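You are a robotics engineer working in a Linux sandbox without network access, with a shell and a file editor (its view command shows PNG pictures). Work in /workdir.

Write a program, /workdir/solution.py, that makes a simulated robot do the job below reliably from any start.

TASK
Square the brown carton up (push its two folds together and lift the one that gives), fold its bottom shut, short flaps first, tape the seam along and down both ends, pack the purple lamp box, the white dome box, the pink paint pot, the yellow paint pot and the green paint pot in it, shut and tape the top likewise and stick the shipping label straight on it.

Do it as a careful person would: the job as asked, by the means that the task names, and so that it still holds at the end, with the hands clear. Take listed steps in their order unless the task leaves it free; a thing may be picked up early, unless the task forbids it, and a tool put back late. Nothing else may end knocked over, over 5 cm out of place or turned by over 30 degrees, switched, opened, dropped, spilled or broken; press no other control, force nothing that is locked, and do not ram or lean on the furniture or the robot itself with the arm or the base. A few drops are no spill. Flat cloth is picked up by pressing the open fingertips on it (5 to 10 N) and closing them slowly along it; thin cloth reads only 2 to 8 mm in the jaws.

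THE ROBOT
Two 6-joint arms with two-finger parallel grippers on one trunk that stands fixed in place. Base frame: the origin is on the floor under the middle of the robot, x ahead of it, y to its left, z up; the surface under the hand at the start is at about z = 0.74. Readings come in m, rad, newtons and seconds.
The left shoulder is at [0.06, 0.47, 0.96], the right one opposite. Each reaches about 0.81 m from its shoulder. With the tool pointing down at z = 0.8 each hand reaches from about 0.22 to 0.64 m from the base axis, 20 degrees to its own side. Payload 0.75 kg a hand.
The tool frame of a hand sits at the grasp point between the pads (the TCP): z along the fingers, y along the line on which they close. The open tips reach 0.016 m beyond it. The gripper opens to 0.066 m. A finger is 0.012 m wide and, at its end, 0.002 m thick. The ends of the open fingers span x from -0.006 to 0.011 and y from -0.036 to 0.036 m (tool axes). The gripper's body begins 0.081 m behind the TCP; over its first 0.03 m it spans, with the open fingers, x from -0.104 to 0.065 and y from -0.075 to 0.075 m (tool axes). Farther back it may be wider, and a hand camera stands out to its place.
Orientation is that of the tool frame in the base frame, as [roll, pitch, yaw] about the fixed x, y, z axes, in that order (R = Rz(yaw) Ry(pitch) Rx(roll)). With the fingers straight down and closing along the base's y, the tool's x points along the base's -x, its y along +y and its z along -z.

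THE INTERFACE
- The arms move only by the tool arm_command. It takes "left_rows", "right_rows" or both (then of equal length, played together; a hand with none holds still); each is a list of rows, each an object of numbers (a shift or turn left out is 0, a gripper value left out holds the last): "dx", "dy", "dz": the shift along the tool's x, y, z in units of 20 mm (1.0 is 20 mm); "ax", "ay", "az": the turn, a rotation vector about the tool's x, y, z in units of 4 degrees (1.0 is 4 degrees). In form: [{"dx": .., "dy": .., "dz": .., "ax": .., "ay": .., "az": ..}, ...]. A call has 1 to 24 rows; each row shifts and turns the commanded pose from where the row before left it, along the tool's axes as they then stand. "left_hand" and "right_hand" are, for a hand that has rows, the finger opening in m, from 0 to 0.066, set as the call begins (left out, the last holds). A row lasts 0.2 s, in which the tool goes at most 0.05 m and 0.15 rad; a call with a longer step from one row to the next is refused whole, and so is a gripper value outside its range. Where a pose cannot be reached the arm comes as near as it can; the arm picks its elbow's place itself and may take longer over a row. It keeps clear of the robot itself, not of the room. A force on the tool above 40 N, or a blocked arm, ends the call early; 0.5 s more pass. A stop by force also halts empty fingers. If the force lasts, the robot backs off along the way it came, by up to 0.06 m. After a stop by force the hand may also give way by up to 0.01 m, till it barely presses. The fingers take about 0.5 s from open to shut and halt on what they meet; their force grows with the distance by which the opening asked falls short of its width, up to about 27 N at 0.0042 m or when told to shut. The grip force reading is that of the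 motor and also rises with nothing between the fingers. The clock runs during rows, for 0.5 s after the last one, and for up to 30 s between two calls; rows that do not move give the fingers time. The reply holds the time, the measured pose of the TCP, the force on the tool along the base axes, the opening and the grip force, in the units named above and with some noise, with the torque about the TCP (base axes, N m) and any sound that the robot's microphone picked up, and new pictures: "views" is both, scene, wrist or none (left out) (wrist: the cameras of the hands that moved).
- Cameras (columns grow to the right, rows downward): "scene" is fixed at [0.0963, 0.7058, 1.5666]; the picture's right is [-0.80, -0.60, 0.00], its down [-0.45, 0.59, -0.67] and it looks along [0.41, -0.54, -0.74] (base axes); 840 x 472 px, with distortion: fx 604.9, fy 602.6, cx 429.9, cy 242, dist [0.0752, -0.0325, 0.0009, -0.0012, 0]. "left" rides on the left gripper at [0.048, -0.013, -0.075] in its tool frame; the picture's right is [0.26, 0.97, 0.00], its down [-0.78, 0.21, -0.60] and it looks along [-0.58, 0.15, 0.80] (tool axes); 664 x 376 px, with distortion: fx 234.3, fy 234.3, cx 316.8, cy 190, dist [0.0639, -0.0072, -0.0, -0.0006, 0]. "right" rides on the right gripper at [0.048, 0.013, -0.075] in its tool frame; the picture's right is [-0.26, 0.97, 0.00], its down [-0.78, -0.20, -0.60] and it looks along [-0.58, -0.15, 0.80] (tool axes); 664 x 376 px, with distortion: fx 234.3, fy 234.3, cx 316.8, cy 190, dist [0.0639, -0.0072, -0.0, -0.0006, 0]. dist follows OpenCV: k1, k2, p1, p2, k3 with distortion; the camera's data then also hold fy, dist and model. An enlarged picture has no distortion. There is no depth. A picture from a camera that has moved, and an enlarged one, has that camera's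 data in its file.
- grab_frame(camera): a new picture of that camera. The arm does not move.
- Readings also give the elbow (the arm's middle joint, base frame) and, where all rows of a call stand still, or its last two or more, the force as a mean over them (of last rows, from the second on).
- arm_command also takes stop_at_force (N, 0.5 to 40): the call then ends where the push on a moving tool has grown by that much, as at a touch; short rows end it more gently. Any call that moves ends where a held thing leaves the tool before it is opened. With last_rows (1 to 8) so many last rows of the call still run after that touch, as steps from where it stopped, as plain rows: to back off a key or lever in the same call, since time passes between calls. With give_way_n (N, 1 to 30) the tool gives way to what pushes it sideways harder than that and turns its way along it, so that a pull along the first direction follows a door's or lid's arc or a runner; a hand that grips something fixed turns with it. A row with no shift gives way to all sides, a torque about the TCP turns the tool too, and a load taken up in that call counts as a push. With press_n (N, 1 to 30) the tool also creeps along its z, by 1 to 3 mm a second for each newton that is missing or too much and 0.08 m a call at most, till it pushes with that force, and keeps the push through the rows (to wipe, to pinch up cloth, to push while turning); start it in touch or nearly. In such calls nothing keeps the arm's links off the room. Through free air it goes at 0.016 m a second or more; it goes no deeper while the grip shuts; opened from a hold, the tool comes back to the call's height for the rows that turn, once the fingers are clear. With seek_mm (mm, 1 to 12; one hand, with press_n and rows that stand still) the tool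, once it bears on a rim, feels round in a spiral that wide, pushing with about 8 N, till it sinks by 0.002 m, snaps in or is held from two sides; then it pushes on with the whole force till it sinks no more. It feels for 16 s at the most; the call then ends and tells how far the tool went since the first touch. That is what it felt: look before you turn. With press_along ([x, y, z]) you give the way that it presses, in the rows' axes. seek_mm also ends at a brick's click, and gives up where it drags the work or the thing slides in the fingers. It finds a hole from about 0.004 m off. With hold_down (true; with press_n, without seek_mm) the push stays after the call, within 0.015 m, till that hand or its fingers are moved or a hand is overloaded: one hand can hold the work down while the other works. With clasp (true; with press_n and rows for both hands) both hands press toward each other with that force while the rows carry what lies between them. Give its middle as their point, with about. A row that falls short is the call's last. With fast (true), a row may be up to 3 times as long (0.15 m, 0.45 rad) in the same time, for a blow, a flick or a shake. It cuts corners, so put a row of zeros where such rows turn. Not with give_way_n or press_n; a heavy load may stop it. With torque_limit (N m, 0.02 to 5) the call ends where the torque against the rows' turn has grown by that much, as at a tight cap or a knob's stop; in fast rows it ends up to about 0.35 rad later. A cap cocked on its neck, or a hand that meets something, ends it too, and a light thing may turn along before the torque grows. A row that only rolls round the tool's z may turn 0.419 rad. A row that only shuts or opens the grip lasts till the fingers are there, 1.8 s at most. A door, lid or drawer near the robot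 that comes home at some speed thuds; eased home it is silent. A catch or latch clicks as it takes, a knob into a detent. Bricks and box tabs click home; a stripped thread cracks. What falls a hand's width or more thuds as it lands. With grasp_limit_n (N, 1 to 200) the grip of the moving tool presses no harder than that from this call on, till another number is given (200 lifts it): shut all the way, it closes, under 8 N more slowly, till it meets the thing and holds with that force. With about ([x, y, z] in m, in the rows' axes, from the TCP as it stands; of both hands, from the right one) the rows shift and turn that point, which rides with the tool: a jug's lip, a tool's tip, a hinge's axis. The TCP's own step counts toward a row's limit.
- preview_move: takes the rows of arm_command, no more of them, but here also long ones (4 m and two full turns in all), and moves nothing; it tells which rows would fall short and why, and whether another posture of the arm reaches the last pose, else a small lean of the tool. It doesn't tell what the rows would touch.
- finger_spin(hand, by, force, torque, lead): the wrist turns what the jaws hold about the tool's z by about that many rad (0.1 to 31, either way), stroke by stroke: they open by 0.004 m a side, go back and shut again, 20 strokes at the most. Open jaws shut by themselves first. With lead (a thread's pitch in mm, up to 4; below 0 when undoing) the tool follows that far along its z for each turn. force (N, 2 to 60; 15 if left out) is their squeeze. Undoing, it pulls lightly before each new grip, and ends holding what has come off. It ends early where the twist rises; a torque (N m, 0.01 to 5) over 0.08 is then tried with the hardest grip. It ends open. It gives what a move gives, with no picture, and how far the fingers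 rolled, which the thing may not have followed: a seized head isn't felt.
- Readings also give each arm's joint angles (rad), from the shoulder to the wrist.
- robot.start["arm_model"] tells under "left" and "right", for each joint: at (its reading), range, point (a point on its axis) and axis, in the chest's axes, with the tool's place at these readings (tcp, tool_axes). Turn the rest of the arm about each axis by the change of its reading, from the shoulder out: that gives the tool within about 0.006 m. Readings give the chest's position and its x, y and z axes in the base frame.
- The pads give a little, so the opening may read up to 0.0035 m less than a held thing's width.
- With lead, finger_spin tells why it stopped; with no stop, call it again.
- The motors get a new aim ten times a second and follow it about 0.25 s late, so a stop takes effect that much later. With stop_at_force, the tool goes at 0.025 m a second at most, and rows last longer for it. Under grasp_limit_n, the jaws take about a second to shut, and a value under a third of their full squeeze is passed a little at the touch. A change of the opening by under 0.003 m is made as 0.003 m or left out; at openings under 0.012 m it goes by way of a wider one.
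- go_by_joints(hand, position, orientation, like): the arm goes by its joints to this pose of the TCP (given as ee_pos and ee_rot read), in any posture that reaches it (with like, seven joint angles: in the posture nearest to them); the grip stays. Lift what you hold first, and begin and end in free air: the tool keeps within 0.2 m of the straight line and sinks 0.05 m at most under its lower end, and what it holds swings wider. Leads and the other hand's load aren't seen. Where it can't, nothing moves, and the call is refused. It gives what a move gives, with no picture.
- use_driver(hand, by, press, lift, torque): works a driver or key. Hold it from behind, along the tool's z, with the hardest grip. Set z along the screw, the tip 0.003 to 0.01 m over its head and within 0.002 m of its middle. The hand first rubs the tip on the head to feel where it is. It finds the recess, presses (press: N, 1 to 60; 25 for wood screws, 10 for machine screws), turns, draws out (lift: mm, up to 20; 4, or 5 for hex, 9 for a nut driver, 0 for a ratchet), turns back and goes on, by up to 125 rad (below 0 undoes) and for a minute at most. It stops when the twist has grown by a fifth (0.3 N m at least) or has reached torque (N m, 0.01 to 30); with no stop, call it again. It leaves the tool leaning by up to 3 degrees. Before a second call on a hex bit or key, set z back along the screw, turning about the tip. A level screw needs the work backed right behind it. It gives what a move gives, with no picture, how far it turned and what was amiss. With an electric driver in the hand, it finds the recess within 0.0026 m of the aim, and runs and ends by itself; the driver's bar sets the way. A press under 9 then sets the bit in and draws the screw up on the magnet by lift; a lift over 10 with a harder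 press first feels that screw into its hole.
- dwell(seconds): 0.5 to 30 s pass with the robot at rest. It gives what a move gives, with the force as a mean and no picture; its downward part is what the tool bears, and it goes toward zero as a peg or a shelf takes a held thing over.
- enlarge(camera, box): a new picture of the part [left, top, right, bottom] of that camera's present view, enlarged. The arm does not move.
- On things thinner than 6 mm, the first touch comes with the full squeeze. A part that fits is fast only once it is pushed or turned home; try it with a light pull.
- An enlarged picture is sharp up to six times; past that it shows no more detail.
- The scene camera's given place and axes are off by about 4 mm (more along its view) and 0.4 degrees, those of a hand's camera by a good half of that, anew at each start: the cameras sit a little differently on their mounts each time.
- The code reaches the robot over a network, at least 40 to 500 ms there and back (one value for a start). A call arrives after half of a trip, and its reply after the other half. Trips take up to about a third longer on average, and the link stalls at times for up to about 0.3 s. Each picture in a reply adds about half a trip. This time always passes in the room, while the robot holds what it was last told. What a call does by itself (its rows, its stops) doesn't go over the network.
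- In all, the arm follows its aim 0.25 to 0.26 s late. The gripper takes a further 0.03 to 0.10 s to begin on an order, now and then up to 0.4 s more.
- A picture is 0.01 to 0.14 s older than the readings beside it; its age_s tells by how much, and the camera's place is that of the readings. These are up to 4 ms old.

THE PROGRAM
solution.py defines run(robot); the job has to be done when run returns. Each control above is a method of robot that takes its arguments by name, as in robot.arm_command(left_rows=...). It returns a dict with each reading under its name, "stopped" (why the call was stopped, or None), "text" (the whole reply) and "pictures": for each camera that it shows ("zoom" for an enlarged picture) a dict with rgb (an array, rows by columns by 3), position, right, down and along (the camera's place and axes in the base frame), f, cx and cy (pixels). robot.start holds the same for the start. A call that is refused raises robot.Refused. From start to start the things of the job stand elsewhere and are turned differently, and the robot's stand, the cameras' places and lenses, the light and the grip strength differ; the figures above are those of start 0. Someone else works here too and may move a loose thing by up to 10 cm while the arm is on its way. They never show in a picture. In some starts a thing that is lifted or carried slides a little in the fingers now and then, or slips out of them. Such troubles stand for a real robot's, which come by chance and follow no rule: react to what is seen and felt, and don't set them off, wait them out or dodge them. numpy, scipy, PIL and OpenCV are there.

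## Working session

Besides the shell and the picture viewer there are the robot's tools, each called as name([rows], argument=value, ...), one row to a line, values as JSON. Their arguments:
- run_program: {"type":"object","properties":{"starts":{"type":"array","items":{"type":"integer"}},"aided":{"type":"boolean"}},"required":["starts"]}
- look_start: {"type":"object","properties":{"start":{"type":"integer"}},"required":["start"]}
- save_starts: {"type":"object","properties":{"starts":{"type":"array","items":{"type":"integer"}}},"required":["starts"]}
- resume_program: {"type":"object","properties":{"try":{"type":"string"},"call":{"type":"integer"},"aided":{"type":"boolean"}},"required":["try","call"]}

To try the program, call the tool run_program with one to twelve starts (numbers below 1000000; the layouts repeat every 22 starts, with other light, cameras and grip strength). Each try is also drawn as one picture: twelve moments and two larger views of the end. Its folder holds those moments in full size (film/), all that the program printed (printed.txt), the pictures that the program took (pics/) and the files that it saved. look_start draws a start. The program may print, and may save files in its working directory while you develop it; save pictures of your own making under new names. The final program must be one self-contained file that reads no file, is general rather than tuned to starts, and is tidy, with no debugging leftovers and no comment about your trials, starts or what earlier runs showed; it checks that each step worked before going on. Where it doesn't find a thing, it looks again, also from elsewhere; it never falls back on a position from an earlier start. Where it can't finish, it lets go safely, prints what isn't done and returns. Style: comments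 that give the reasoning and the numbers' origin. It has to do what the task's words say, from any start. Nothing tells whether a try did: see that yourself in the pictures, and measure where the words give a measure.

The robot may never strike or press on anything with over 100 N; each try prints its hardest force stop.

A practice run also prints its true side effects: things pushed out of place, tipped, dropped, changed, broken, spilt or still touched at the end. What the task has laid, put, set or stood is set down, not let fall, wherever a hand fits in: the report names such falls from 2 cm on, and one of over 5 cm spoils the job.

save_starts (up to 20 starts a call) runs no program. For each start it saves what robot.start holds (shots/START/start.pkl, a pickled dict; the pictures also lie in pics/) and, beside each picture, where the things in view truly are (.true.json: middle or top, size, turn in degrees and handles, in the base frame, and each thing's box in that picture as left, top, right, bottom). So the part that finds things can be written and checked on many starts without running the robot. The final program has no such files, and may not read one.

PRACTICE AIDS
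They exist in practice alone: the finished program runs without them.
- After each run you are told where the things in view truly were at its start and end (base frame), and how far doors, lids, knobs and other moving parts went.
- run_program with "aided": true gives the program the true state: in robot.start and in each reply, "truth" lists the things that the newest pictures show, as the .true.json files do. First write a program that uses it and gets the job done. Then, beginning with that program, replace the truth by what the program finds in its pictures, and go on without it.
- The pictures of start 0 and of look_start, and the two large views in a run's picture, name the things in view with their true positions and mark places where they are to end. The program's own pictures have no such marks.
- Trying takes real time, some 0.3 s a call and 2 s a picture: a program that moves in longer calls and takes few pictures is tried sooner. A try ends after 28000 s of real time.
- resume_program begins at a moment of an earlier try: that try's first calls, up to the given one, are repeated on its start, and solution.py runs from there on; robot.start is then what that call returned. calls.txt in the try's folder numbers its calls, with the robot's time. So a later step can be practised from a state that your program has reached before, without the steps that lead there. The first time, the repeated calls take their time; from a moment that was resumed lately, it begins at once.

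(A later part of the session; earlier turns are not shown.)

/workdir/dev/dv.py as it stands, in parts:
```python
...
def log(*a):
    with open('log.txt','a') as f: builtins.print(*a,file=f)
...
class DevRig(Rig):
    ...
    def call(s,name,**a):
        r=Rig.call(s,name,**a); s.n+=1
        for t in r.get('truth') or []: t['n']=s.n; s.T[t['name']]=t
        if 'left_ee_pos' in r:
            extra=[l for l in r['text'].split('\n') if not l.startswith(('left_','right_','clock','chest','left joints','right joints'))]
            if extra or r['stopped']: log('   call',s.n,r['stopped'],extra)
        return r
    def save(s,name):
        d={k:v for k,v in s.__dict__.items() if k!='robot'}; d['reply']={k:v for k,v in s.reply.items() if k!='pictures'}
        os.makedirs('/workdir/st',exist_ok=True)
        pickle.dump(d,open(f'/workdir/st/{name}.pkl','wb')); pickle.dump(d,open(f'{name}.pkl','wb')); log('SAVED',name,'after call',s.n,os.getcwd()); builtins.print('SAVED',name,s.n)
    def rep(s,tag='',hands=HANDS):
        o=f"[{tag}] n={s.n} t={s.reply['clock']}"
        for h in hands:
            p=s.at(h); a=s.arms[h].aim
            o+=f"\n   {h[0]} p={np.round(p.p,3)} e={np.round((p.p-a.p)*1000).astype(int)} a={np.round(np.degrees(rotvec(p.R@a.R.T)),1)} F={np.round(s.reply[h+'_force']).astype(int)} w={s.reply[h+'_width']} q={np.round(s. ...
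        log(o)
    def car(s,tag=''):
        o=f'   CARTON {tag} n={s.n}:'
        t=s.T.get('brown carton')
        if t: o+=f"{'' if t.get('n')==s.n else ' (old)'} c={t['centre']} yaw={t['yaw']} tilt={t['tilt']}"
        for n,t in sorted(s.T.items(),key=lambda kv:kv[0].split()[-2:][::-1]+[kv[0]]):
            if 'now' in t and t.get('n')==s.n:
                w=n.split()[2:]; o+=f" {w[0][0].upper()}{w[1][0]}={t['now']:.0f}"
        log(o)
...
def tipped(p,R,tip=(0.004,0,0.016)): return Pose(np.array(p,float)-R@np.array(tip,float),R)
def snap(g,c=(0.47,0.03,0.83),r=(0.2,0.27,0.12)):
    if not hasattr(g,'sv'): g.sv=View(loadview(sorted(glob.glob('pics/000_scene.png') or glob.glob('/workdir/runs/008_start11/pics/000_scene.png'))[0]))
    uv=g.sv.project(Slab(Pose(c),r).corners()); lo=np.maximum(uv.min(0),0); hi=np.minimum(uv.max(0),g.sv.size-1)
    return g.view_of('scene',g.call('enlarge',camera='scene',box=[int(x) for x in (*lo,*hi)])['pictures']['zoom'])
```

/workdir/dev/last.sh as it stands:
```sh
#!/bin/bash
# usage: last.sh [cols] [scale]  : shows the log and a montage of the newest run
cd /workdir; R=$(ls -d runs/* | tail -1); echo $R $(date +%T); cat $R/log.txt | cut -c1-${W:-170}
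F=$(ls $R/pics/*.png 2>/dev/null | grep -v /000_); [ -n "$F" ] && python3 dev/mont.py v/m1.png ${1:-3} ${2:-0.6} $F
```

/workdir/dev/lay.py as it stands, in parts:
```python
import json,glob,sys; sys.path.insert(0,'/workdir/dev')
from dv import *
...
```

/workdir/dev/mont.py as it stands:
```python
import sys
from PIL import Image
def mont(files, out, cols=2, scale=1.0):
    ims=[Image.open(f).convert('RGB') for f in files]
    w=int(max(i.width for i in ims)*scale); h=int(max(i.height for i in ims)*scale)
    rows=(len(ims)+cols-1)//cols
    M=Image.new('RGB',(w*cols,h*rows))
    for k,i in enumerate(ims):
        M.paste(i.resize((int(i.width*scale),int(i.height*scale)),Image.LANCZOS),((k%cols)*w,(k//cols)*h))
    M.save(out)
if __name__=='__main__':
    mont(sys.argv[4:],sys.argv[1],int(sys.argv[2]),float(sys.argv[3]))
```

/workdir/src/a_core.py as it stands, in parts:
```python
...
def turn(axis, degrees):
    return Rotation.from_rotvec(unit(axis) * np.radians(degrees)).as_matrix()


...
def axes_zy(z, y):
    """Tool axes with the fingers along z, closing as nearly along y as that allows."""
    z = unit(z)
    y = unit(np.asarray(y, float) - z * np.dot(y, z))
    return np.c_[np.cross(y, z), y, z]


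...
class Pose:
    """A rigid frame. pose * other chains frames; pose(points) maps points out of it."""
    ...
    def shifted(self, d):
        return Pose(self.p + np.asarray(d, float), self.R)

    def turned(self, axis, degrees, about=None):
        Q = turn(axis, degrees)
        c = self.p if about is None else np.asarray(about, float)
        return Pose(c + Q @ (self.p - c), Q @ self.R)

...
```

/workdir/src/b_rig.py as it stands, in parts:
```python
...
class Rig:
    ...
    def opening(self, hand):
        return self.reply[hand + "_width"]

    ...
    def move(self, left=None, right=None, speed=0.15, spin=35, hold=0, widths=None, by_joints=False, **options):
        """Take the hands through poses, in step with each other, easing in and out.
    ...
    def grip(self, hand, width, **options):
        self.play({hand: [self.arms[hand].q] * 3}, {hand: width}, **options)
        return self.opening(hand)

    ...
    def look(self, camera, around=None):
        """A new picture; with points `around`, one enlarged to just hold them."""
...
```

resume_program(try="016_start11", call=38, aided=true)

```text
start 11: the program ran to its end; ended at 177 s after 27 calls; force stops 0; side effects: none; picture: runs/018_start11/film.png
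truly, at the start (base frame, m): brown carton middle [0.48, 0.085, 0.742], turned -90.0 degrees; purple lamp box middle [0.445, -0.481, 0.756], turned 147.0 degrees; brown carton inside top [0.435, 0.085, 0.828], turned -90.0 degrees; white dome box middle [0.313, -0.424, 0.76], turned 169.0 degrees; pink paint pot middle [0.404, 0.252, 0.76], turned 4.0 degrees; yellow paint pot middle [0.43, 0.347, 0.76], turned -136.0 degrees; green paint pot middle [0.457, 0.494, 0.76], turned -67.0 degrees; shipping label middle [0.555, 0.34, 0.815], turned -90.0 degrees; brown carton back bottom flap middle [0.386, -0.085, 0.752], turned to 0.0 degrees (shut 90.0, open 0.0); brown carton left bottom flap middle [0.39, 0.12, 0.749], turned to 0.0 degrees (shut 90.0, open 0.0); label feeder middle [0.581, 0.34, 0.777], turned -90.0 degrees; brown carton right bottom flap middle [0.39, -0.12, 0.745], turned to -0.0 degrees (shut 90.0, open 0.0); brown carton left wall middle [0.48, 0.12, 0.749], turned to 2.0 degrees (shut 90.0, open 0.0); brown carton front bottom flap middle [0.386, 0.085, 0.742], turned to 0.0 degrees (shut 90.0, open 0.0); brown carton back wall middle [0.48, -0.085, 0.752], turned to 178.0 degrees (shut 90.0, open 0.0); brown carton right wall middle [0.48, -0.12, 0.745], turned to 2.0 degrees (shut 90.0, open 0.0)
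truly, at the end (base frame, m): brown carton middle [0.483, -0.021, 0.742], turned -89.0 degrees; purple lamp box middle [0.445, -0.481, 0.756], turned 147.0 degrees; white dome box middle [0.313, -0.424, 0.76], turned 169.0 degrees; pink paint pot middle [0.404, 0.252, 0.76], turned 4.0 degrees; yellow paint pot middle [0.43, 0.347, 0.76], turned -136.0 degrees; green paint pot middle [0.457, 0.494, 0.76], turned -67.0 degrees; shipping label middle [0.555, 0.34, 0.815], turned -90.0 degrees; brown carton back wall middle [0.483, -0.063, 0.91], turned to 104.4 degrees (shut 90.0, open 0.0); brown carton right wall middle [0.485, -0.163, 0.826], turned to 75.6 degrees (shut 90.0, open 0.0); brown carton back bottom flap middle [0.389, -0.064, 0.91], turned to 0.0 degrees (shut 90.0, open 0.0); brown carton left wall middle [0.481, 0.08, 0.827], turned to 75.6 degrees (shut 90.0, open 0.0); brown carton right bottom flap middle [0.395, -0.165, 0.825], turned to -0.0 degrees (shut 90.0, open 0.0); brown carton left bottom flap middle [0.391, 0.078, 0.827], turned to -0.0 degrees (shut 90.0, open 0.0); brown carton back top flap middle [0.577, -0.061, 0.91], turned to 0.0 degrees (shut 90.0, open 0.0); brown carton right top flap middle [0.575, -0.162, 0.825], turned to -0.0 degrees (shut 90.0, open 0.0); brown carton left top flap middle [0.571, 0.082, 0.827], turned to -0.0 degrees (shut 90.0, open 0.0)
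truly, parts that move: brown carton back bottom flap turns from 90 (shut) to 0 (open) degrees: 0 at the start, 0 to 0 on the way, 0 at the end; brown carton left bottom flap turns from 90 (shut) to 0 (open) degrees: 0 at the start, 0 to 0 on the way, -0 at the end; brown carton right bottom flap turns from 90 (shut) to 0 (open) degrees: -0 at the start, -0 to -0 on the way, -0 at the end; brown carton left wall turns from 90 (shut) to 0 (open) degrees: 2 at the start, 2 to 135 on the way, 75.6 at the end; brown carton front bottom flap turns from 90 (shut) to 0 (open) degrees: 0 at the start, 0 to 0.2 on the way, 0.2 at the end; brown carton back wall turns from 90 (shut) to 0 (open) degrees: 178 at the start, 45 to 178 on the way, 104.4 at the end; brown carton right wall turns from 90 (shut) to 0 (open) degrees: 2 at the start, 2 to 135 on the way, 75.6 at the end; brown carton left top flap turns from 90 (shut) to 0 (open) degrees: 0 at the start, 0 to 0 on the way, -0 at the end
```

```bash
cd /workdir; W=600 dev/last.sh 3 0.6
```

```text
runs/018_start11 06:35:11
[a133] n=39 t=88.7
   r p=[ 0.478 -0.009  0.902] e=[ 9 -9  6] a=[-0.4 -0.7 -0.8] F=[ -5 -14   6] w=0.0661 q=[0.7  0.76 1.05 0.54 0.97 0.48]
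   CARTON  n=39: c=[0.488, -0.021, 0.748] yaw=-91.0 tilt=3 Bb=0 Fb=0 Lb=0 Rb=-0 Bt=0 Lt=0 Rt=-0 Bw=45 Lw=135 Rw=135
[(94.1, 75.6), (95.9, 75.6), (97.7, 75.6), (99.5, 75.6), (101.3, 75.6), (103.0, 75.6), (104.8, 75.6), (106.6, 75.6), (108.4, 75.6), (110.2, 75.6), (111.9, 75.6), (113.7, 75.6), (115.5, 75.6), (117.3, 75.6), (119.1, 75.6), (124.8, 75.6), (130.6, 75.6), (136.4, 75.6), (142.2, 75.6), (148.0, 75.6), (153.8, 75.6), (159.6, 75.6), (165.4, 75.6), (171.2, 75.6), (177.0, 75.6)]
```

```bash
cd /workdir; cat > solution.py <<'E'
import sys; sys.path.insert(0,'/workdir/dev')
from dv import *
def run(robot):
    g=DevRig(robot,'/workdir/st/sq120.pkl'); x=0.465; yA=0.11
    def R(y,z,tilt): return tipped([x,y,z],axes_zy(turn(X,tilt)@-Z,Y),(0.0045,-0.033,0.016))
    def B(a,push):
        t=np.radians(a); return vec(yA,0.744)+vec(-0.24-0.17*np.cos(t),0.17*np.sin(t))+push*vec(np.cos(t),-np.sin(t))
    g.move(g.left.aim.shifted([0,0.1,0.08]))
    for hold in (0,5,20,30):
        g.move(right=R(*B(135,0.005),35),speed=0.05); g.rep(f'hold {hold}',['right']); g.car()
        if hold: g.call('dwell',seconds=hold)
        g.move(right=[R(*B(a,p),35) for a,p in ((120,0.003),(110,0.002),(100,0),(90,-0.003),(80,-0.005),(70,-0.005),(60,-0.005))],speed=0.04); g.car()
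        a=g.T['brown carton left wall']['now']; c=g.T['brown carton']['centre']; yA=c[1]+0.12
        g.call('dwell',seconds=10); g.car()
        if hold==5: g.save('sq')
        g.move(right=[R(*B(a-3,-0.004),35),R(*B(a,0.0),35)+0 if 0 else R(*(B(a,0.005)),35)]+[R(*B(b,0.007),35) for b in np.linspace(a,125,5)],speed=0.05); g.car('again')
E
```

```text
(no output)
```

resume_program(try="016_start11", call=38, aided=true)

```text
start 11: the program ran to its end; ended at 249 s after 24 calls; force stops 0; side effects: parcel right is still touched; picture: runs/019_start11/film.png
truly, at the start (base frame, m): brown carton middle [0.48, 0.085, 0.742], turned -90.0 degrees; purple lamp box middle [0.445, -0.481, 0.756], turned 147.0 degrees; brown carton inside top [0.435, 0.085, 0.828], turned -90.0 degrees; white dome box middle [0.313, -0.424, 0.76], turned 169.0 degrees; pink paint pot middle [0.404, 0.252, 0.76], turned 4.0 degrees; yellow paint pot middle [0.43, 0.347, 0.76], turned -136.0 degrees; green paint pot middle [0.457, 0.494, 0.76], turned -67.0 degrees; shipping label middle [0.555, 0.34, 0.815], turned -90.0 degrees; brown carton back bottom flap middle [0.386, -0.085, 0.752], turned to 0.0 degrees (shut 90.0, open 0.0); brown carton left bottom flap middle [0.39, 0.12, 0.749], turned to 0.0 degrees (shut 90.0, open 0.0); label feeder middle [0.581, 0.34, 0.777], turned -90.0 degrees; brown carton right bottom flap middle [0.39, -0.12, 0.745], turned to -0.0 degrees (shut 90.0, open 0.0); brown carton left wall middle [0.48, 0.12, 0.749], turned to 2.0 degrees (shut 90.0, open 0.0); brown carton front bottom flap middle [0.386, 0.085, 0.742], turned to 0.0 degrees (shut 90.0, open 0.0); brown carton back wall middle [0.48, -0.085, 0.752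], turned to 178.0 degrees (shut 90.0, open 0.0); brown carton right wall middle [0.48, -0.12, 0.745], turned to 2.0 degrees (shut 90.0, open 0.0)
truly, at the end (base frame, m): brown carton middle [0.484, 0.009, 0.742], turned -90.0 degrees; purple lamp box middle [0.445, -0.481, 0.756], turned 147.0 degrees; brown carton inside top [0.44, 0.009, 0.828], turned -90.0 degrees; white dome box middle [0.313, -0.424, 0.76], turned 169.0 degrees; yellow paint pot middle [0.43, 0.347, 0.76], turned -136.0 degrees; green paint pot middle [0.457, 0.494, 0.76], turned -67.0 degrees; shipping label middle [0.555, 0.34, 0.815], turned -90.0 degrees; brown carton back wall middle [0.484, 0.108, 0.884], turned to 54.4 degrees (shut 90.0, open 0.0); brown carton right wall middle [0.484, -0.063, 0.814], turned to 125.6 degrees (shut 90.0, open 0.0); brown carton right bottom flap middle [0.394, -0.063, 0.814], turned to 0.0 degrees (shut 90.0, open 0.0); brown carton back bottom flap middle [0.39, 0.108, 0.884], turned to 0.0 degrees (shut 90.0, open 0.0); brown carton right top flap middle [0.574, -0.063, 0.814], turned to 0.0 degrees (shut 90.0, open 0.0); brown carton back top flap middle [0.578, 0.108, 0.884], turned to 0.0 degrees (shut 90.0, open 0.0); brown carton front bottom flap middle [0.391, 0.009, 0.742], turned to 0.2 degrees (shut 90.0, open 0.0); brown carton front top flap middle [0.578, 0.009, 0.742], turned to 0.0 degrees (shut 90.0, open 0.0); brown carton left wall middle [0.484, 0.18, 0.812], turned to 125.6 degrees (shut 90.0, open 0.0)
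truly, parts that move: brown carton back bottom flap turns from 90 (shut) to 0 (open) degrees: 0 at the start, 0 to 0 on the way, 0 at the end; brown carton left bottom flap turns from 90 (shut) to 0 (open) degrees: 0 at the start, 0 to 0 on the way, -0 at the end; brown carton right bottom flap turns from 90 (shut) to 0 (open) degrees: -0 at the start, -0 to -0 on the way, 0 at the end; brown carton left wall turns from 90 (shut) to 0 (open) degrees: 2 at the start, 2 to 135 on the way, 125.6 at the end; brown carton front bottom flap turns from 90 (shut) to 0 (open) degrees: 0 at the start, 0 to 0.2 on the way, 0.2 at the end; brown carton back wall turns from 90 (shut) to 0 (open) degrees: 178 at the start, 45 to 178 on the way, 54.4 at the end; brown carton right wall turns from 90 (shut) to 0 (open) degrees: 2 at the start, 2 to 135 on the way, 125.6 at the end; brown carton left top flap turns from 90 (shut) to 0 (open) degrees: 0 at the start, 0 to 0 on the way, 0 at the end
SAVED sq 49
```

```bash
cd /workdir; W=130 dev/last.sh 3 0.6
```

```text
runs/019_start11 06:38:28
[hold 0] n=40 t=91.1
   r p=[0.471 0.005 0.896] e=[1 1 3] a=[ 0.1 -0.5 -0. ] F=[-5 -4  2] w=0.0661 q=[0.72 0.78 1.03 0.54 0.97 0.49]
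   CARTON  n=40: c=[0.482, -0.012, 0.742] yaw=-90.0 tilt=0 Bb=0 Fb=0 Lb=0 Rb=-0 Bt=0 Ft=0 Rt=-0 Bw=45 Lw=135 Rw=135
   CARTON  n=42: c=[0.482, -0.013, 0.742] yaw=-90.0 tilt=0 Bb=0 Fb=0 Rb=-0 Bt=0 Rt=-0 Bw=100 Lw=80 Rw=80
   CARTON  n=43: c=[0.482, -0.013, 0.742] yaw=-90.0 tilt=0 Bb=0 Fb=0 Rb=-0 Bt=0 Rt=-0 Bw=100 Lw=80 Rw=80
   CARTON again n=44: c=[0.482, -0.009, 0.742] yaw=-90.0 tilt=0 Bb=0 Fb=0 Lb=0 Rb=-0 Bt=0 Ft=0 Rt=-0 Bw=55 Lw=125 Rw=125
[hold 5] n=45 t=116.4
   r p=[0.47  0.001 0.893] e=[ 0 -1  0] a=[-0.2  0.1  0.2] F=[-4 -4  1] w=0.0661 q=[0.72 0.78 1.04 0.55 0.97 0.48]
   CARTON  n=45: c=[0.482, -0.005, 0.742] yaw=-90.0 tilt=0 Bb=0 Fb=0 Lb=-0 Rb=-0 Bt=0 Ft=0 Rt=-0 Bw=46 Lw=134 Rw=134
   CARTON  n=48: c=[0.483, -0.004, 0.742] yaw=-90.0 tilt=0 Bb=0 Lb=-0 Rb=-0 Bt=0 Rt=-0 Bw=89 Lw=91 Rw=91
   CARTON  n=49: c=[0.483, -0.004, 0.742] yaw=-90.0 tilt=0 Bb=0 Lb=-0 Rb=-0 Bt=0 Rt=-0 Bw=89 Lw=91 Rw=91
SAVED sq after call 49 /workdir/runs/019_start11
   CARTON again n=50: c=[0.482, -0.002, 0.742] yaw=-90.0 tilt=0 Bb=0 Fb=0 Lb=-0 Rb=-0 Bt=0 Ft=0 Rt=-0 Bw=55 Lw=125 Rw=125
[hold 20] n=51 t=147.8
   r p=[0.47  0.008 0.892] e=[ 1 -2 -1] a=[-0.1  0.1 -0. ] F=[-6 -7  1] w=0.0661 q=[0.73 0.8  1.   0.54 0.98 0.5 ]
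   CARTON  n=51: c=[0.483, 0.0, 0.742] yaw=-90.0 tilt=0 Bb=0 Fb=0 Lb=-0 Rb=-0 Bt=0 Ft=0 Rt=-0 Bw=46 Lw=134 Rw=134
   CARTON  n=54: c=[0.483, 0.002, 0.742] yaw=-90.0 tilt=0 Bb=0 Lb=-0 Rb=0 Bt=0 Rt=0 Bw=86 Lw=94 Rw=94
   CARTON  n=55: c=[0.483, 0.002, 0.742] yaw=-90.0 tilt=0 Bb=0 Lb=-0 Rb=0 Bt=0 Rt=0 Bw=86 Lw=94 Rw=94
   CARTON again n=56: c=[0.484, 0.003, 0.742] yaw=-90.0 tilt=0 Bb=0 Fb=0 Lb=-0 Rb=0 Bt=0 Ft=0 Rt=0 Bw=55 Lw=125 Rw=125
[hold 30] n=57 t=194.0
   r p=[0.47  0.015 0.894] e=[ 0 -2  1] a=[ 0.1 -0.1 -0. ] F=[-7 -7  0] w=0.0661 q=[0.73 0.81 0.98 0.54 0.98 0.51]
   CARTON  n=57: c=[0.484, 0.007, 0.742] yaw=-90.0 tilt=0 Bb=0 Fb=0 Lb=-0 Rb=0 Bt=0 Ft=0 Rt=0 Bw=46 Lw=134 Rw=134
   CARTON  n=60: c=[0.485, 0.008, 0.742] yaw=-90.0 tilt=0 Bb=0 Lb=-0 Rb=0 Bt=0 Rt=0 Bw=86 Lw=94 Rw=94
   CARTON  n=61: c=[0.485, 0.008, 0.742] yaw=-90.0 tilt=0 Bb=0 Lb=-0 Rb=0 Bt=0 Rt=0 Bw=86 Lw=94 Rw=94
   CARTON again n=62: c=[0.484, 0.009, 0.742] yaw=-90.0 tilt=0 Bb=0 Fb=0 Rb=0 Bt=0 Ft=0 Rt=0 Bw=54 Lw=126 Rw=126
```

```bash
cd /workdir; cp st/sq.pkl st/sq91.pkl
python3 - <<'E'
import sys; sys.path.insert(0,'/workdir/dev')
from dv import *
st=pickle.load(open('st/sq91.pkl','rb'))
for n,t in st['T'].items():
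    if 'carton' not in n or n=='brown carton' or 'inside' in n: print(t)
E
ls runs/007*/pics | head -60 | tr '\n' ' '; ls runs/005*/pics | tr '\n' ' '
```

```text
{'name': 'brown carton', 'centre': [0.483, -0.004, 0.742], 'size': [0.24, 0.101, 0.004], 'yaw': -90.0, 'tilt': 0, 'foot_top_z': [0.74, 0.743], 'n': 49}
{'name': 'purple lamp box', 'centre': [0.445, -0.481, 0.756], 'size': [0.105, 0.036, 0.032], 'yaw': 147.0, 'tilt': 0, 'foot_top_z': [0.74, 0.772], 'n': 49}
{'name': 'brown carton inside', 'top': [0.437, -0.012, 0.829], 'size': [0.228, 0.158], 'yaw': -90.0, 'n': 38}
{'name': 'white dome box', 'centre': [0.313, -0.424, 0.76], 'size': [0.052, 0.052, 0.04], 'yaw': 169.0, 'tilt': 0, 'foot_top_z': [0.74, 0.78], 'n': 49}
{'name': 'pink paint pot', 'centre': [0.404, 0.252, 0.76], 'size': [0.048, 0.048, 0.04], 'yaw': 4.0, 'tilt': 0, 'foot_top_z': [0.74, 0.78], 'n': 38}
{'name': 'yellow paint pot', 'centre': [0.43, 0.347, 0.76], 'size': [0.048, 0.048, 0.04], 'yaw': -136.0, 'tilt': 0, 'foot_top_z': [0.74, 0.78], 'n': 49}
{'name': 'green paint pot', 'centre': [0.457, 0.494, 0.76], 'size': [0.048, 0.048, 0.04], 'yaw': -67.0, 'tilt': 0, 'foot_top_z': [0.74, 0.78], 'n': 49}
{'name': 'shipping label', 'centre': [0.555, 0.34, 0.815], 'size': [0.076, 0.114, 0.0], 'yaw': -90.0, 'tilt': 0, 'foot_top_z': [0.814, 0.816], 'n': 49}
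{'name': 'label feeder', 'centre': [0.581, 0.34, 0.777], 'size': [0.12, 0.118, 0.075], 'yaw': -90.0, 'tilt': 0, 'foot_top_z': [0.74, 0.815], 'n': 49}
{'name': 'red tape gun', 'centre': [0.559, -0.336, 0.769], 'size': [0.307, 0.125, 0.058], 'yaw': 10.0, 'tilt': 0, 'foot_top_z': [0.74, 0.798], 'handles': [[0.47, -0.369, 0.769]], 'n': 49}
000_left.json 000_left.png 000_right.json 000_right.png 000_scene.json 000_scene.png 000_left.json 000_left.png 000_right.json 000_right.png 000_scene.json 000_scene.png 007_zoom.json 007_zoom.png 013_zoom.json 013_zoom.png 017_zoom.json 017_zoom.png 021_zoom.json 021_zoom.png 
```

```bash
cd /workdir; cat >> dev/dv.py <<'E'
def gunlog(g,tag=''):
    t=g.T['red tape gun']; p=g.at('right').inv()
    c=p(t['centre']); h=p(t['handles'][0])
    log(f"   GUN {tag} n={g.n}/{t['n']} c={t['centre']} yaw={t['yaw']} tilt={t['tilt']} in tool: c={np.round(c*1000)} h={np.round(h*1000)} w={g.opening('right')} ff={g.reply['right_finger_force']} F={np.round(g.reply['right_force'],1)} T={g.reply['right_wrist_torque']}",[k for k in t if k not in('name','centre','size','yaw','tilt','foot_top_z','handles','n')])
E
cat > solution.py <<'E'
import sys; sys.path.insert(0,'/workdir/dev')
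from dv import *
def run(robot):
    g=DevRig(robot,'/workdir/st/sq91.pkl')
    G=Pose([0.559,-0.336,0.769],turn(Z,10)); grip=G*Pose([-0.05,-0.017,-0.002],axes_zy(-Z,Y))
    g.move(right=g.right.aim.shifted([0,-0.06,0.03]))
    g.move(right=grip.shifted([0,0,0.12]),by_joints=True,views='wrist'); g.rep('above',['right'])
    g.move(right=grip,speed=0.08,views='wrist'); g.rep('down',['right']); gunlog(g)
    g.grip('right',0.0); gunlog(g,'shut'); g.save('gun0')
    for dz in (0.01,0.03,0.12):
        g.move(right=grip.shifted([0,0,dz]),speed=0.05,hold=3); g.rep('up',['right']); gunlog(g)
    snap(g,(0.55,-0.33,0.88),(0.2,0.15,0.1))
    g.call('dwell',seconds=10); gunlog(g,'dwell'); g.look('right')
E
```

```text
(no output)
```

resume_program(try="019_start11", call=49, aided=true)

```text
start 11: the program ran to its end; ended at 169 s after 10 calls; force stops 0; side effects: parcel gun is still touched; picture: runs/020_start11/film.png
truly, at the start (base frame, m): brown carton middle [0.48, 0.085, 0.742], turned -90.0 degrees; purple lamp box middle [0.445, -0.481, 0.756], turned 147.0 degrees; brown carton inside top [0.435, 0.085, 0.828], turned -90.0 degrees; white dome box middle [0.313, -0.424, 0.76], turned 169.0 degrees; pink paint pot middle [0.404, 0.252, 0.76], turned 4.0 degrees; yellow paint pot middle [0.43, 0.347, 0.76], turned -136.0 degrees; green paint pot middle [0.457, 0.494, 0.76], turned -67.0 degrees; shipping label middle [0.555, 0.34, 0.815], turned -90.0 degrees; brown carton back bottom flap middle [0.386, -0.085, 0.752], turned to 0.0 degrees (shut 90.0, open 0.0); brown carton left bottom flap middle [0.39, 0.12, 0.749], turned to 0.0 degrees (shut 90.0, open 0.0); label feeder middle [0.581, 0.34, 0.777], turned -90.0 degrees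; brown carton right bottom flap middle [0.39, -0.12, 0.745], turned to -0.0 degrees (shut 90.0, open 0.0); brown carton left wall middle [0.48, 0.12, 0.749], turned to 2.0 degrees (shut 90.0, open 0.0); brown carton front bottom flap middle [0.386, 0.085, 0.742], turned to 0.0 degrees (shut 90.0, open 0.0); brown carton back wall middle [0.48, -0.085, 0.752], turned to 178.0 degrees (shut 90.0, open 0.0); brown carton right wall middle [0.48, -0.12, 0.745], turned to 2.0 degrees (shut 90.0, open 0.0)
truly, at the end (base frame, m): brown carton middle [0.483, -0.004, 0.742], turned -90.0 degrees; purple lamp box middle [0.445, -0.481, 0.756], turned 147.0 degrees; white dome box middle [0.313, -0.424, 0.76], turned 169.0 degrees; yellow paint pot middle [0.43, 0.347, 0.76], turned -136.0 degrees; green paint pot middle [0.457, 0.494, 0.76], turned -67.0 degrees; shipping label middle [0.555, 0.34, 0.815], turned -90.0 degrees; red tape gun middle [0.556, -0.333, 0.852], turned 11.0 degrees; label feeder middle [0.581, 0.34, 0.777], turned -90.0 degrees; brown carton right wall middle [0.484, -0.125, 0.829], turned to 90.7 degrees (shut 90.0, open 0.0); brown carton right top flap middle [0.573, -0.124, 0.829], turned to -0.0 degrees (shut 90.0, open 0.0); brown carton left wall middle [0.482, 0.119, 0.829], turned to 90.7 degrees (shut 90.0, open 0.0); brown carton left bottom flap middle [0.392, 0.119, 0.829], turned to -0.0 degrees (shut 90.0, open 0.0); brown carton right bottom flap middle [0.394, -0.125, 0.829], turned to -0.0 degrees (shut 90.0, open 0.0); brown carton left top flap middle [0.572, 0.12, 0.829], turned to -0.0 degrees (shut 90.0, open 0.0); brown carton back wall middle [0.483, -0.002, 0.915], turned to 89.3 degrees (shut 90.0, open 0.0); brown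 carton back bottom flap middle [0.389, -0.002, 0.915], turned to 0.0 degrees (shut 90.0, open 0.0)
truly, parts that move: brown carton back bottom flap turns from 90 (shut) to 0 (open) degrees: 0 at the start, 0 to 0 on the way, 0 at the end; brown carton left bottom flap turns from 90 (shut) to 0 (open) degrees: 0 at the start, 0 to 0 on the way, -0 at the end; brown carton right bottom flap turns from 90 (shut) to 0 (open) degrees: -0 at the start, -0 to -0 on the way, -0 at the end; brown carton left wall turns from 90 (shut) to 0 (open) degrees: 2 at the start, 2 to 135 on the way, 90.7 at the end; brown carton front bottom flap turns from 90 (shut) to 0 (open) degrees: 0 at the start, 0 to 0.2 on the way, 0.2 at the end; brown carton back wall turns from 90 (shut) to 0 (open) degrees: 178 at the start, 45 to 178 on the way, 89.3 at the end; brown carton right wall turns from 90 (shut) to 0 (open) degrees: 2 at the start, 2 to 135 on the way, 90.7 at the end; brown carton left top flap turns from 90 (shut) to 0 (open) degrees: 0 at the start, 0 to 0 on the way, -0 at the end
SAVED gun0 53
```

```bash
cd /workdir; W=220 dev/last.sh 2 0.9
```

```text
runs/020_start11 06:41:34
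[above] n=51 t=144.4
   r p=[ 0.512 -0.362  0.886] e=[ 0 -1 -1] a=[ 0.   0.1 -0. ] F=[-7 -1  0] w=0.0661 q=[0.23 0.47 1.5  0.   1.18 0.06]
[down] n=52 t=147.2
   r p=[ 0.512 -0.362  0.765] e=[-1 -1 -2] a=[-0.   0.4 -0.1] F=[1 0 1] w=0.0661 q=[0.23 0.68 1.58 0.   0.89 0.06]
   GUN  n=52/52 c=[0.559, -0.336, 0.769] yaw=10.0 tilt=0 in tool: c=[-51.  18.  -4.] h=[42.  1. -3.] w=0.0661 ff=0.1 F=[ 0.9 -0.5  1.2] T=[0.01, 0.14, 0.02] []
   GUN shut n=53/53 c=[0.559, -0.335, 0.769] yaw=9.0 tilt=0 in tool: c=[-51.  19.  -4.] h=[43.  2. -4.] w=0.0217 ff=32.9 F=[2.5 0.1 5.9] T=[0.15, 0.29, -0.08] []
SAVED gun0 after call 53 /workdir/runs/020_start11
[up] n=54 t=151.1
   r p=[ 0.508 -0.363  0.769] e=[-5 -1 -8] a=[-0.3  1.3  0.1] F=[ 0  0 -7] w=0.0217 q=[ 0.24  0.67  1.59 -0.    0.91  0.06]
   GUN  n=54/54 c=[0.555, -0.335, 0.772] yaw=10.0 tilt=1 in tool: c=[-51.  19.  -4.] h=[42.  2. -4.] w=0.0217 ff=33.7 F=[ 0.  -0.4 -6.6] T=[-0.11, -0.02, -0.05] []
[up] n=55 t=153.3
   r p=[ 0.509 -0.362  0.788] e=[-4 -1 -9] a=[-0.3  1.2  0.1] F=[ 0  0 -7] w=0.0217 q=[ 0.24  0.63  1.58 -0.    0.95  0.06]
   GUN  n=55/55 c=[0.556, -0.334, 0.786] yaw=11.0 tilt=7 in tool: c=[-52.  20.   1.] h=[41.  2. -8.] w=0.0217 ff=33.1 F=[ 0.1 -0.3 -7.1] T=[-0.12, 0.08, 0.02] []
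[up] n=56 t=156.9
   r p=[ 0.51  -0.362  0.878] e=[-3  0 -9] a=[-0.2  1.2  0.3] F=[ 1  0 -7] w=0.0217 q=[0.24 0.48 1.5  0.   1.18 0.06]
   GUN  n=56/56 c=[0.555, -0.334, 0.848] yaw=11.0 tilt=35 in tool: c=[-50.  19.  29.] h=[ 27.   1. -24.] w=0.0217 ff=33.1 F=[ 1.1  0.2 -7.4] T=[-0.13, 0.13, 0.0] []
   GUN dwell n=58/58 c=[0.556, -0.333, 0.852] yaw=11.0 tilt=37 in tool: c=[-48.  20.  32.] h=[ 26.   1. -24.] w=0.0217 ff=32.7 F=[ 0.1 -0.3 -5.4] T=[-0.09, 0.14, 0.01] []
```

View /workdir/v/m1.png

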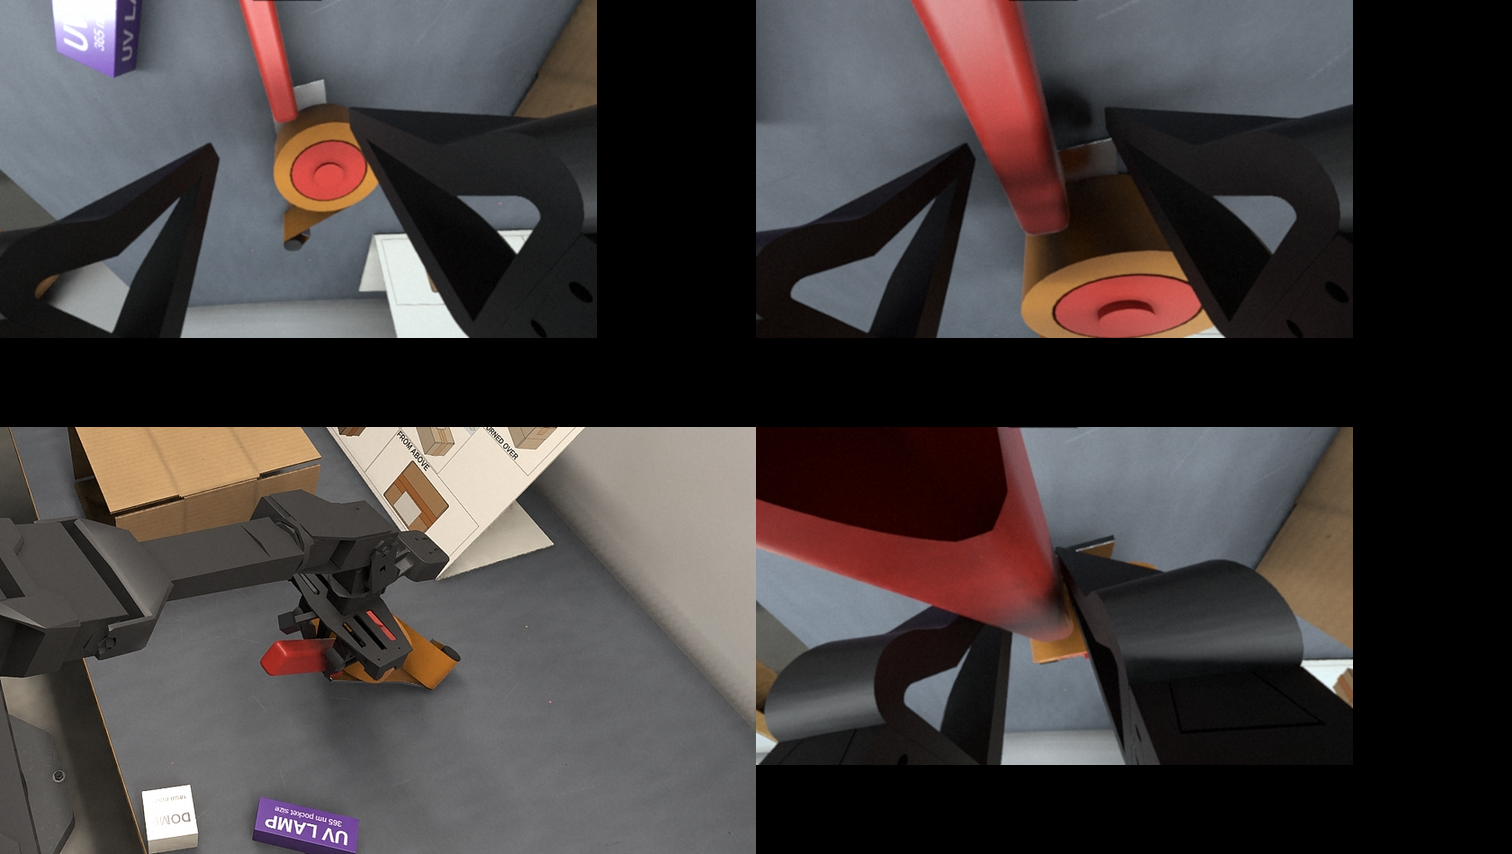

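```bash
cd /workdir; cat > solution.py <<'E'
import sys; sys.path.insert(0,'/workdir/dev')
from dv import *
def run(robot):
    g=DevRig(robot,'/workdir/st/sq91.pkl')
    G=Pose([0.559,-0.336,0.769],turn(Z,10)); grip=G*Pose([-0.08,-0.017,0.004],axes_zy(-Z,Y))
    g.move(right=g.right.aim.shifted([0,-0.06,0.03]))
    g.move(right=grip.shifted([0,0,0.12]),by_joints=True)
    g.move(right=grip,speed=0.08); g.rep('down',['right']); gunlog(g)
    g.grip('right',0.0); gunlog(g,'shut')
    def at(a,lean=0):
        t=np.radians(a); p=G(vec(-0.08+0.235*(1-np.cos(t))*0.3,-0.017,0.004+0.245*np.sin(t)))
        return Pose(p,turn(G.R[:,1],lean)@grip.R)
    for a in (20,40,60,90):
        g.move(right=at(a),speed=0.08,hold=2); g.rep(f'up{a}',['right']); gunlog(g)
    up=at(90).shifted([-0.05,0,0.05]); g.move(right=up,speed=0.08,hold=2); gunlog(g,'free'); snap(g,(0.5,-0.33,0.92),(0.15,0.15,0.2))
    for lean in (-10,-20,-30,0):
        g.move(right=up.turned(G.R[:,1],lean),hold=2); g.rep(f'lean{lean}',['right']); gunlog(g)
    snap(g,(0.5,-0.33,0.92),(0.15,0.15,0.2)); g.look('right'); g.save('gun1')
E
```

```text
(no output)
```

resume_program(try="019_start11", call=49, aided=true)

```text
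start 11: the program ran to its end; ended at 170 s after 16 calls; force stops 0; side effects: parcel gun is still touched; picture: runs/021_start11/film.png
truly, at the start (base frame, m): brown carton middle [0.48, 0.085, 0.742], turned -90.0 degrees; purple lamp box middle [0.445, -0.481, 0.756], turned 147.0 degrees; brown carton inside top [0.435, 0.085, 0.828], turned -90.0 degrees; white dome box middle [0.313, -0.424, 0.76], turned 169.0 degrees; pink paint pot middle [0.404, 0.252, 0.76], turned 4.0 degrees; yellow paint pot middle [0.43, 0.347, 0.76], turned -136.0 degrees; green paint pot middle [0.457, 0.494, 0.76], turned -67.0 degrees; shipping label middle [0.555, 0.34, 0.815], turned -90.0 degrees; brown carton back bottom flap middle [0.386, -0.085, 0.752], turned to 0.0 degrees (shut 90.0, open 0.0); brown carton left bottom flap middle [0.39, 0.12, 0.749], turned to 0.0 degrees (shut 90.0, open 0.0); label feeder middle [0.581, 0.34, 0.777], turned -90.0 degrees; brown carton right bottom flap middle [0.39, -0.12, 0.745], turned to -0.0 degrees (shut 90.0, open 0.0); brown carton left wall middle [0.48, 0.12, 0.749], turned to 2.0 degrees (shut 90.0, open 0.0); brown carton front bottom flap middle [0.386, 0.085, 0.742], turned to 0.0 degrees (shut 90.0, open 0.0); brown carton back wall middle [0.48, -0.085, 0.752], turned to 178.0 degrees (shut 90.0, open 0.0); brown carton right wall middle [0.48, -0.12, 0.745], turned to 2.0 degrees (shut 90.0, open 0.0)
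truly, at the end (base frame, m): purple lamp box middle [0.445, -0.481, 0.756], turned 147.0 degrees; white dome box middle [0.313, -0.424, 0.76], turned 169.0 degrees; pink paint pot middle [0.404, 0.252, 0.76], turned 4.0 degrees; yellow paint pot middle [0.43, 0.347, 0.76], turned -136.0 degrees; green paint pot middle [0.457, 0.494, 0.76], turned -67.0 degrees; shipping label middle [0.555, 0.34, 0.815], turned -90.0 degrees; red tape gun middle [0.516, -0.336, 0.966], turned 6.0 degrees; label feeder middle [0.581, 0.34, 0.777], turned -90.0 degrees; brown carton left wall middle [0.482, 0.119, 0.829], turned to 90.7 degrees (shut 90.0, open 0.0); brown carton left bottom flap middle [0.392, 0.119, 0.829], turned to -0.0 degrees (shut 90.0, open 0.0); brown carton left top flap middle [0.572, 0.12, 0.829], turned to -0.0 degrees (shut 90.0, open 0.0); brown carton back wall middle [0.483, -0.002, 0.915], turned to 89.3 degrees (shut 90.0, open 0.0); brown carton right wall middle [0.484, -0.125, 0.829], turned to 90.7 degrees (shut 90.0, open 0.0); brown carton back bottom flap middle [0.389, -0.002, 0.915], turned to 0.0 degrees (shut 90.0, open 0.0); brown carton right top flap middle [0.573, -0.124, 0.829], turned to -0.0 degrees (shut 90.0, open 0.0); brown carton back top flap middle [0.577, -0.001, 0.915], turned to 0.0 degrees (shut 90.0, open 0.0)
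truly, parts that move: brown carton back bottom flap turns from 90 (shut) to 0 (open) degrees: 0 at the start, 0 to 0 on the way, 0 at the end; brown carton left bottom flap turns from 90 (shut) to 0 (open) degrees: 0 at the start, 0 to 0 on the way, -0 at the end; brown carton right bottom flap turns from 90 (shut) to 0 (open) degrees: -0 at the start, -0 to -0 on the way, -0 at the end; brown carton left wall turns from 90 (shut) to 0 (open) degrees: 2 at the start, 2 to 90.7 on the way, 90.7 at the end; brown carton front bottom flap turns from 90 (shut) to 0 (open) degrees: 0 at the start, 0 to 0 on the way, 0 at the end; brown carton back wall turns from 90 (shut) to 0 (open) degrees: 178 at the start, 89.3 to 178 on the way, 89.3 at the end; brown carton right wall turns from 90 (shut) to 0 (open) degrees: 2 at the start, 2 to 90.7 on the way, 90.7 at the end; brown carton right top flap turns from 90 (shut) to 0 (open) degrees: -0 at the start, -0 to -0 on the way, -0 at the end
SAVED gun1 65
```

```bash
cd /workdir; W=180 dev/last.sh 2 0.9
```

```text
runs/021_start11 06:43:30
[down] n=52 t=147.1
   r p=[ 0.482 -0.368  0.77 ] e=[-1 -1 -3] a=[-0.2  0.3 -0.1] F=[1 0 2] w=0.0661 q=[ 0.24  0.59  1.73 -0.    0.82  0.07]
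   GUN  n=52/52 c=[0.559, -0.336, 0.769] yaw=10.0 tilt=0 in tool: c=[-81.  18.   1.] h=[12.  1.  1.] w=0.0661 ff=0.0 F=[1.4 0.2 1.8] T=[-0.04, 0.11, 0.02] []
   GUN shut n=53/53 c=[0.559, -0.335, 0.769] yaw=9.0 tilt=0 in tool: c=[-82.  19.   0.] h=[12.  2.  0.] w=0.0217 ff=32.8 F=[ 1.2 -0.6  9.6] T=[-0.2, 0.03, -0.1] []
[up20] n=54 t=151.5
   r p=[ 0.483 -0.367  0.85 ] e=[-4 -1 -7] a=[-0.4  0.7  0.3] F=[ 0  0 -7] w=0.0217 q=[ 0.24  0.44  1.67 -0.    1.04  0.06]
   GUN  n=54/54 c=[0.558, -0.333, 0.818] yaw=11.0 tilt=20 in tool: c=[-80.  20.  30.] h=[ 8.  1. -0.] w=0.0217 ff=33.4 F=[ 0.1  0.3 -7.2] T=[-0.13, 0.15, 0.03] []
[up40] n=55 t=153.9
   r p=[ 0.497 -0.366  0.922] e=[-2 -2 -8] a=[-0.5  1.3  0.3] F=[ 0  1 -8] w=0.0217 q=[ 0.24  0.39  1.5  -0.    1.28  0.06]
   GUN  n=55/55 c=[0.559, -0.335, 0.86] yaw=10.0 tilt=43 in tool: c=[-68.  19.  60.] h=[ 2.  1. -2.] w=0.0217 ff=32.7 F=[-0.1  1.1 -7.5] T=[-0.1, 0.11, 0.03] []
[up60] n=56 t=156.1
   r p=[ 0.517 -0.364  0.977] e=[-1 -3 -8] a=[-0.4  1.1  0.2] F=[-9 -1 -6] w=0.0217 q=[ 0.23  0.41  1.27 -0.    1.48  0.05]
   GUN  n=56/56 c=[0.564, -0.336, 0.899] yaw=10.0 tilt=59 in tool: c=[-53.  19.  77.] h=[-2.  1. -2.] w=0.0217 ff=33.0 F=[-8.6 -1.2 -6.1] T=[-0.12, 0.08, -0.03] []
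[up90] n=57 t=158.3
   r p=[ 0.551 -0.356  1.011] e=[-1 -2 -7] a=[-0.4  1.   0.2] F=[-10  -3  -7] w=0.0217 q=[ 0.23  0.56  0.92 -0.    1.68  0.05]
   GUN  n=57/57 c=[0.598, -0.329, 0.932] yaw=10.0 tilt=59 in tool: c=[-52.  19.  78.] h=[-3.  1. -2.] w=0.0217 ff=33.1 F=[-10.2  -2.9  -7.4] T=[-0.07, 0.11, 0.03] []
   GUN free n=58/58 c=[0.548, -0.33, 0.979] yaw=9.0 tilt=60 in tool: c=[-51.  18.  78.] h=[-3.  1. -2.] w=0.0217 ff=33.1 F=[ 9.1  1.9 -3.1] T=[-0.12, 0.07, 0.01] []
[lean-10] n=60 t=163.0
   r p=[ 0.502 -0.355  1.057] e=[  0   0 -11] a=[-0.3  1.3  0.1] F=[ 8  1 -2] w=0.0213 q=[ 0.26  0.23  1.28 -0.01  1.48  0.09]
   GUN  n=60/60 c=[0.552, -0.328, 0.979] yaw=10.0 tilt=58 in tool: c=[-41.  18.  85.] h=[-5. -0. -0.] w=0.0213 ff=32.7 F=[ 8.3  1.1 -2.4] T=[-0.17, 0.4, 0.0] []
[lean-20] n=61 t=164.8
   r p=[ 0.502 -0.355  1.056] e=[ -1  -1 -12] a=[-0.3  1.5  0. ] F=[ 7  2 -3] w=0.0217 q=[ 0.27  0.12  1.47 -0.03  1.23  0.1 ]
   GUN  n=61/61 c=[0.552, -0.327, 0.976] yaw=10.0 tilt=60 in tool: c=[-26.  19.  93.] h=[-7.  1.  2.] w=0.0217 ff=33.2 F=[ 6.8  1.7 -3. ] T=[-0.13, 0.33, -0.03] []
[lean-30] n=62 t=166.6
   r p=[ 0.502 -0.355  1.056] e=[  0  -1 -12] a=[-0.5  1.7 -0.1] F=[ 7  2 -2] w=0.0217 q=[ 0.28  0.01  1.65 -0.06  0.99  0.12]
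   GUN  n=62/62 c=[0.56, -0.327, 0.981] yaw=9.0 tilt=54 in tool: c=[-19.  18.  96.] h=[-7.  1.  3.] w=0.0217 ff=33.0 F=[ 6.9  1.8 -1.5] T=[-0.18, 0.43, -0.03] []
[lean0] n=63 t=169.0
   r p=[ 0.501 -0.355  1.061] e=[-1 -1 -7] a=[-0.   0.8  0.1] F=[-8 -1 -9] w=0.0217 q=[0.25 0.36 1.07 0.   1.72 0.08]
   GUN  n=63/63 c=[0.516, -0.336, 0.966] yaw=6.0 tilt=84 in tool: c=[-19.  16.  95.] h=[-8.  0.  2.] w=0.0217 ff=32.3 F=[-8.5 -1.4 -8.8] T=[-0.11, -0.1, -0.01] []
SAVED gun1 after call 65 /workdir/runs/021_start11
```

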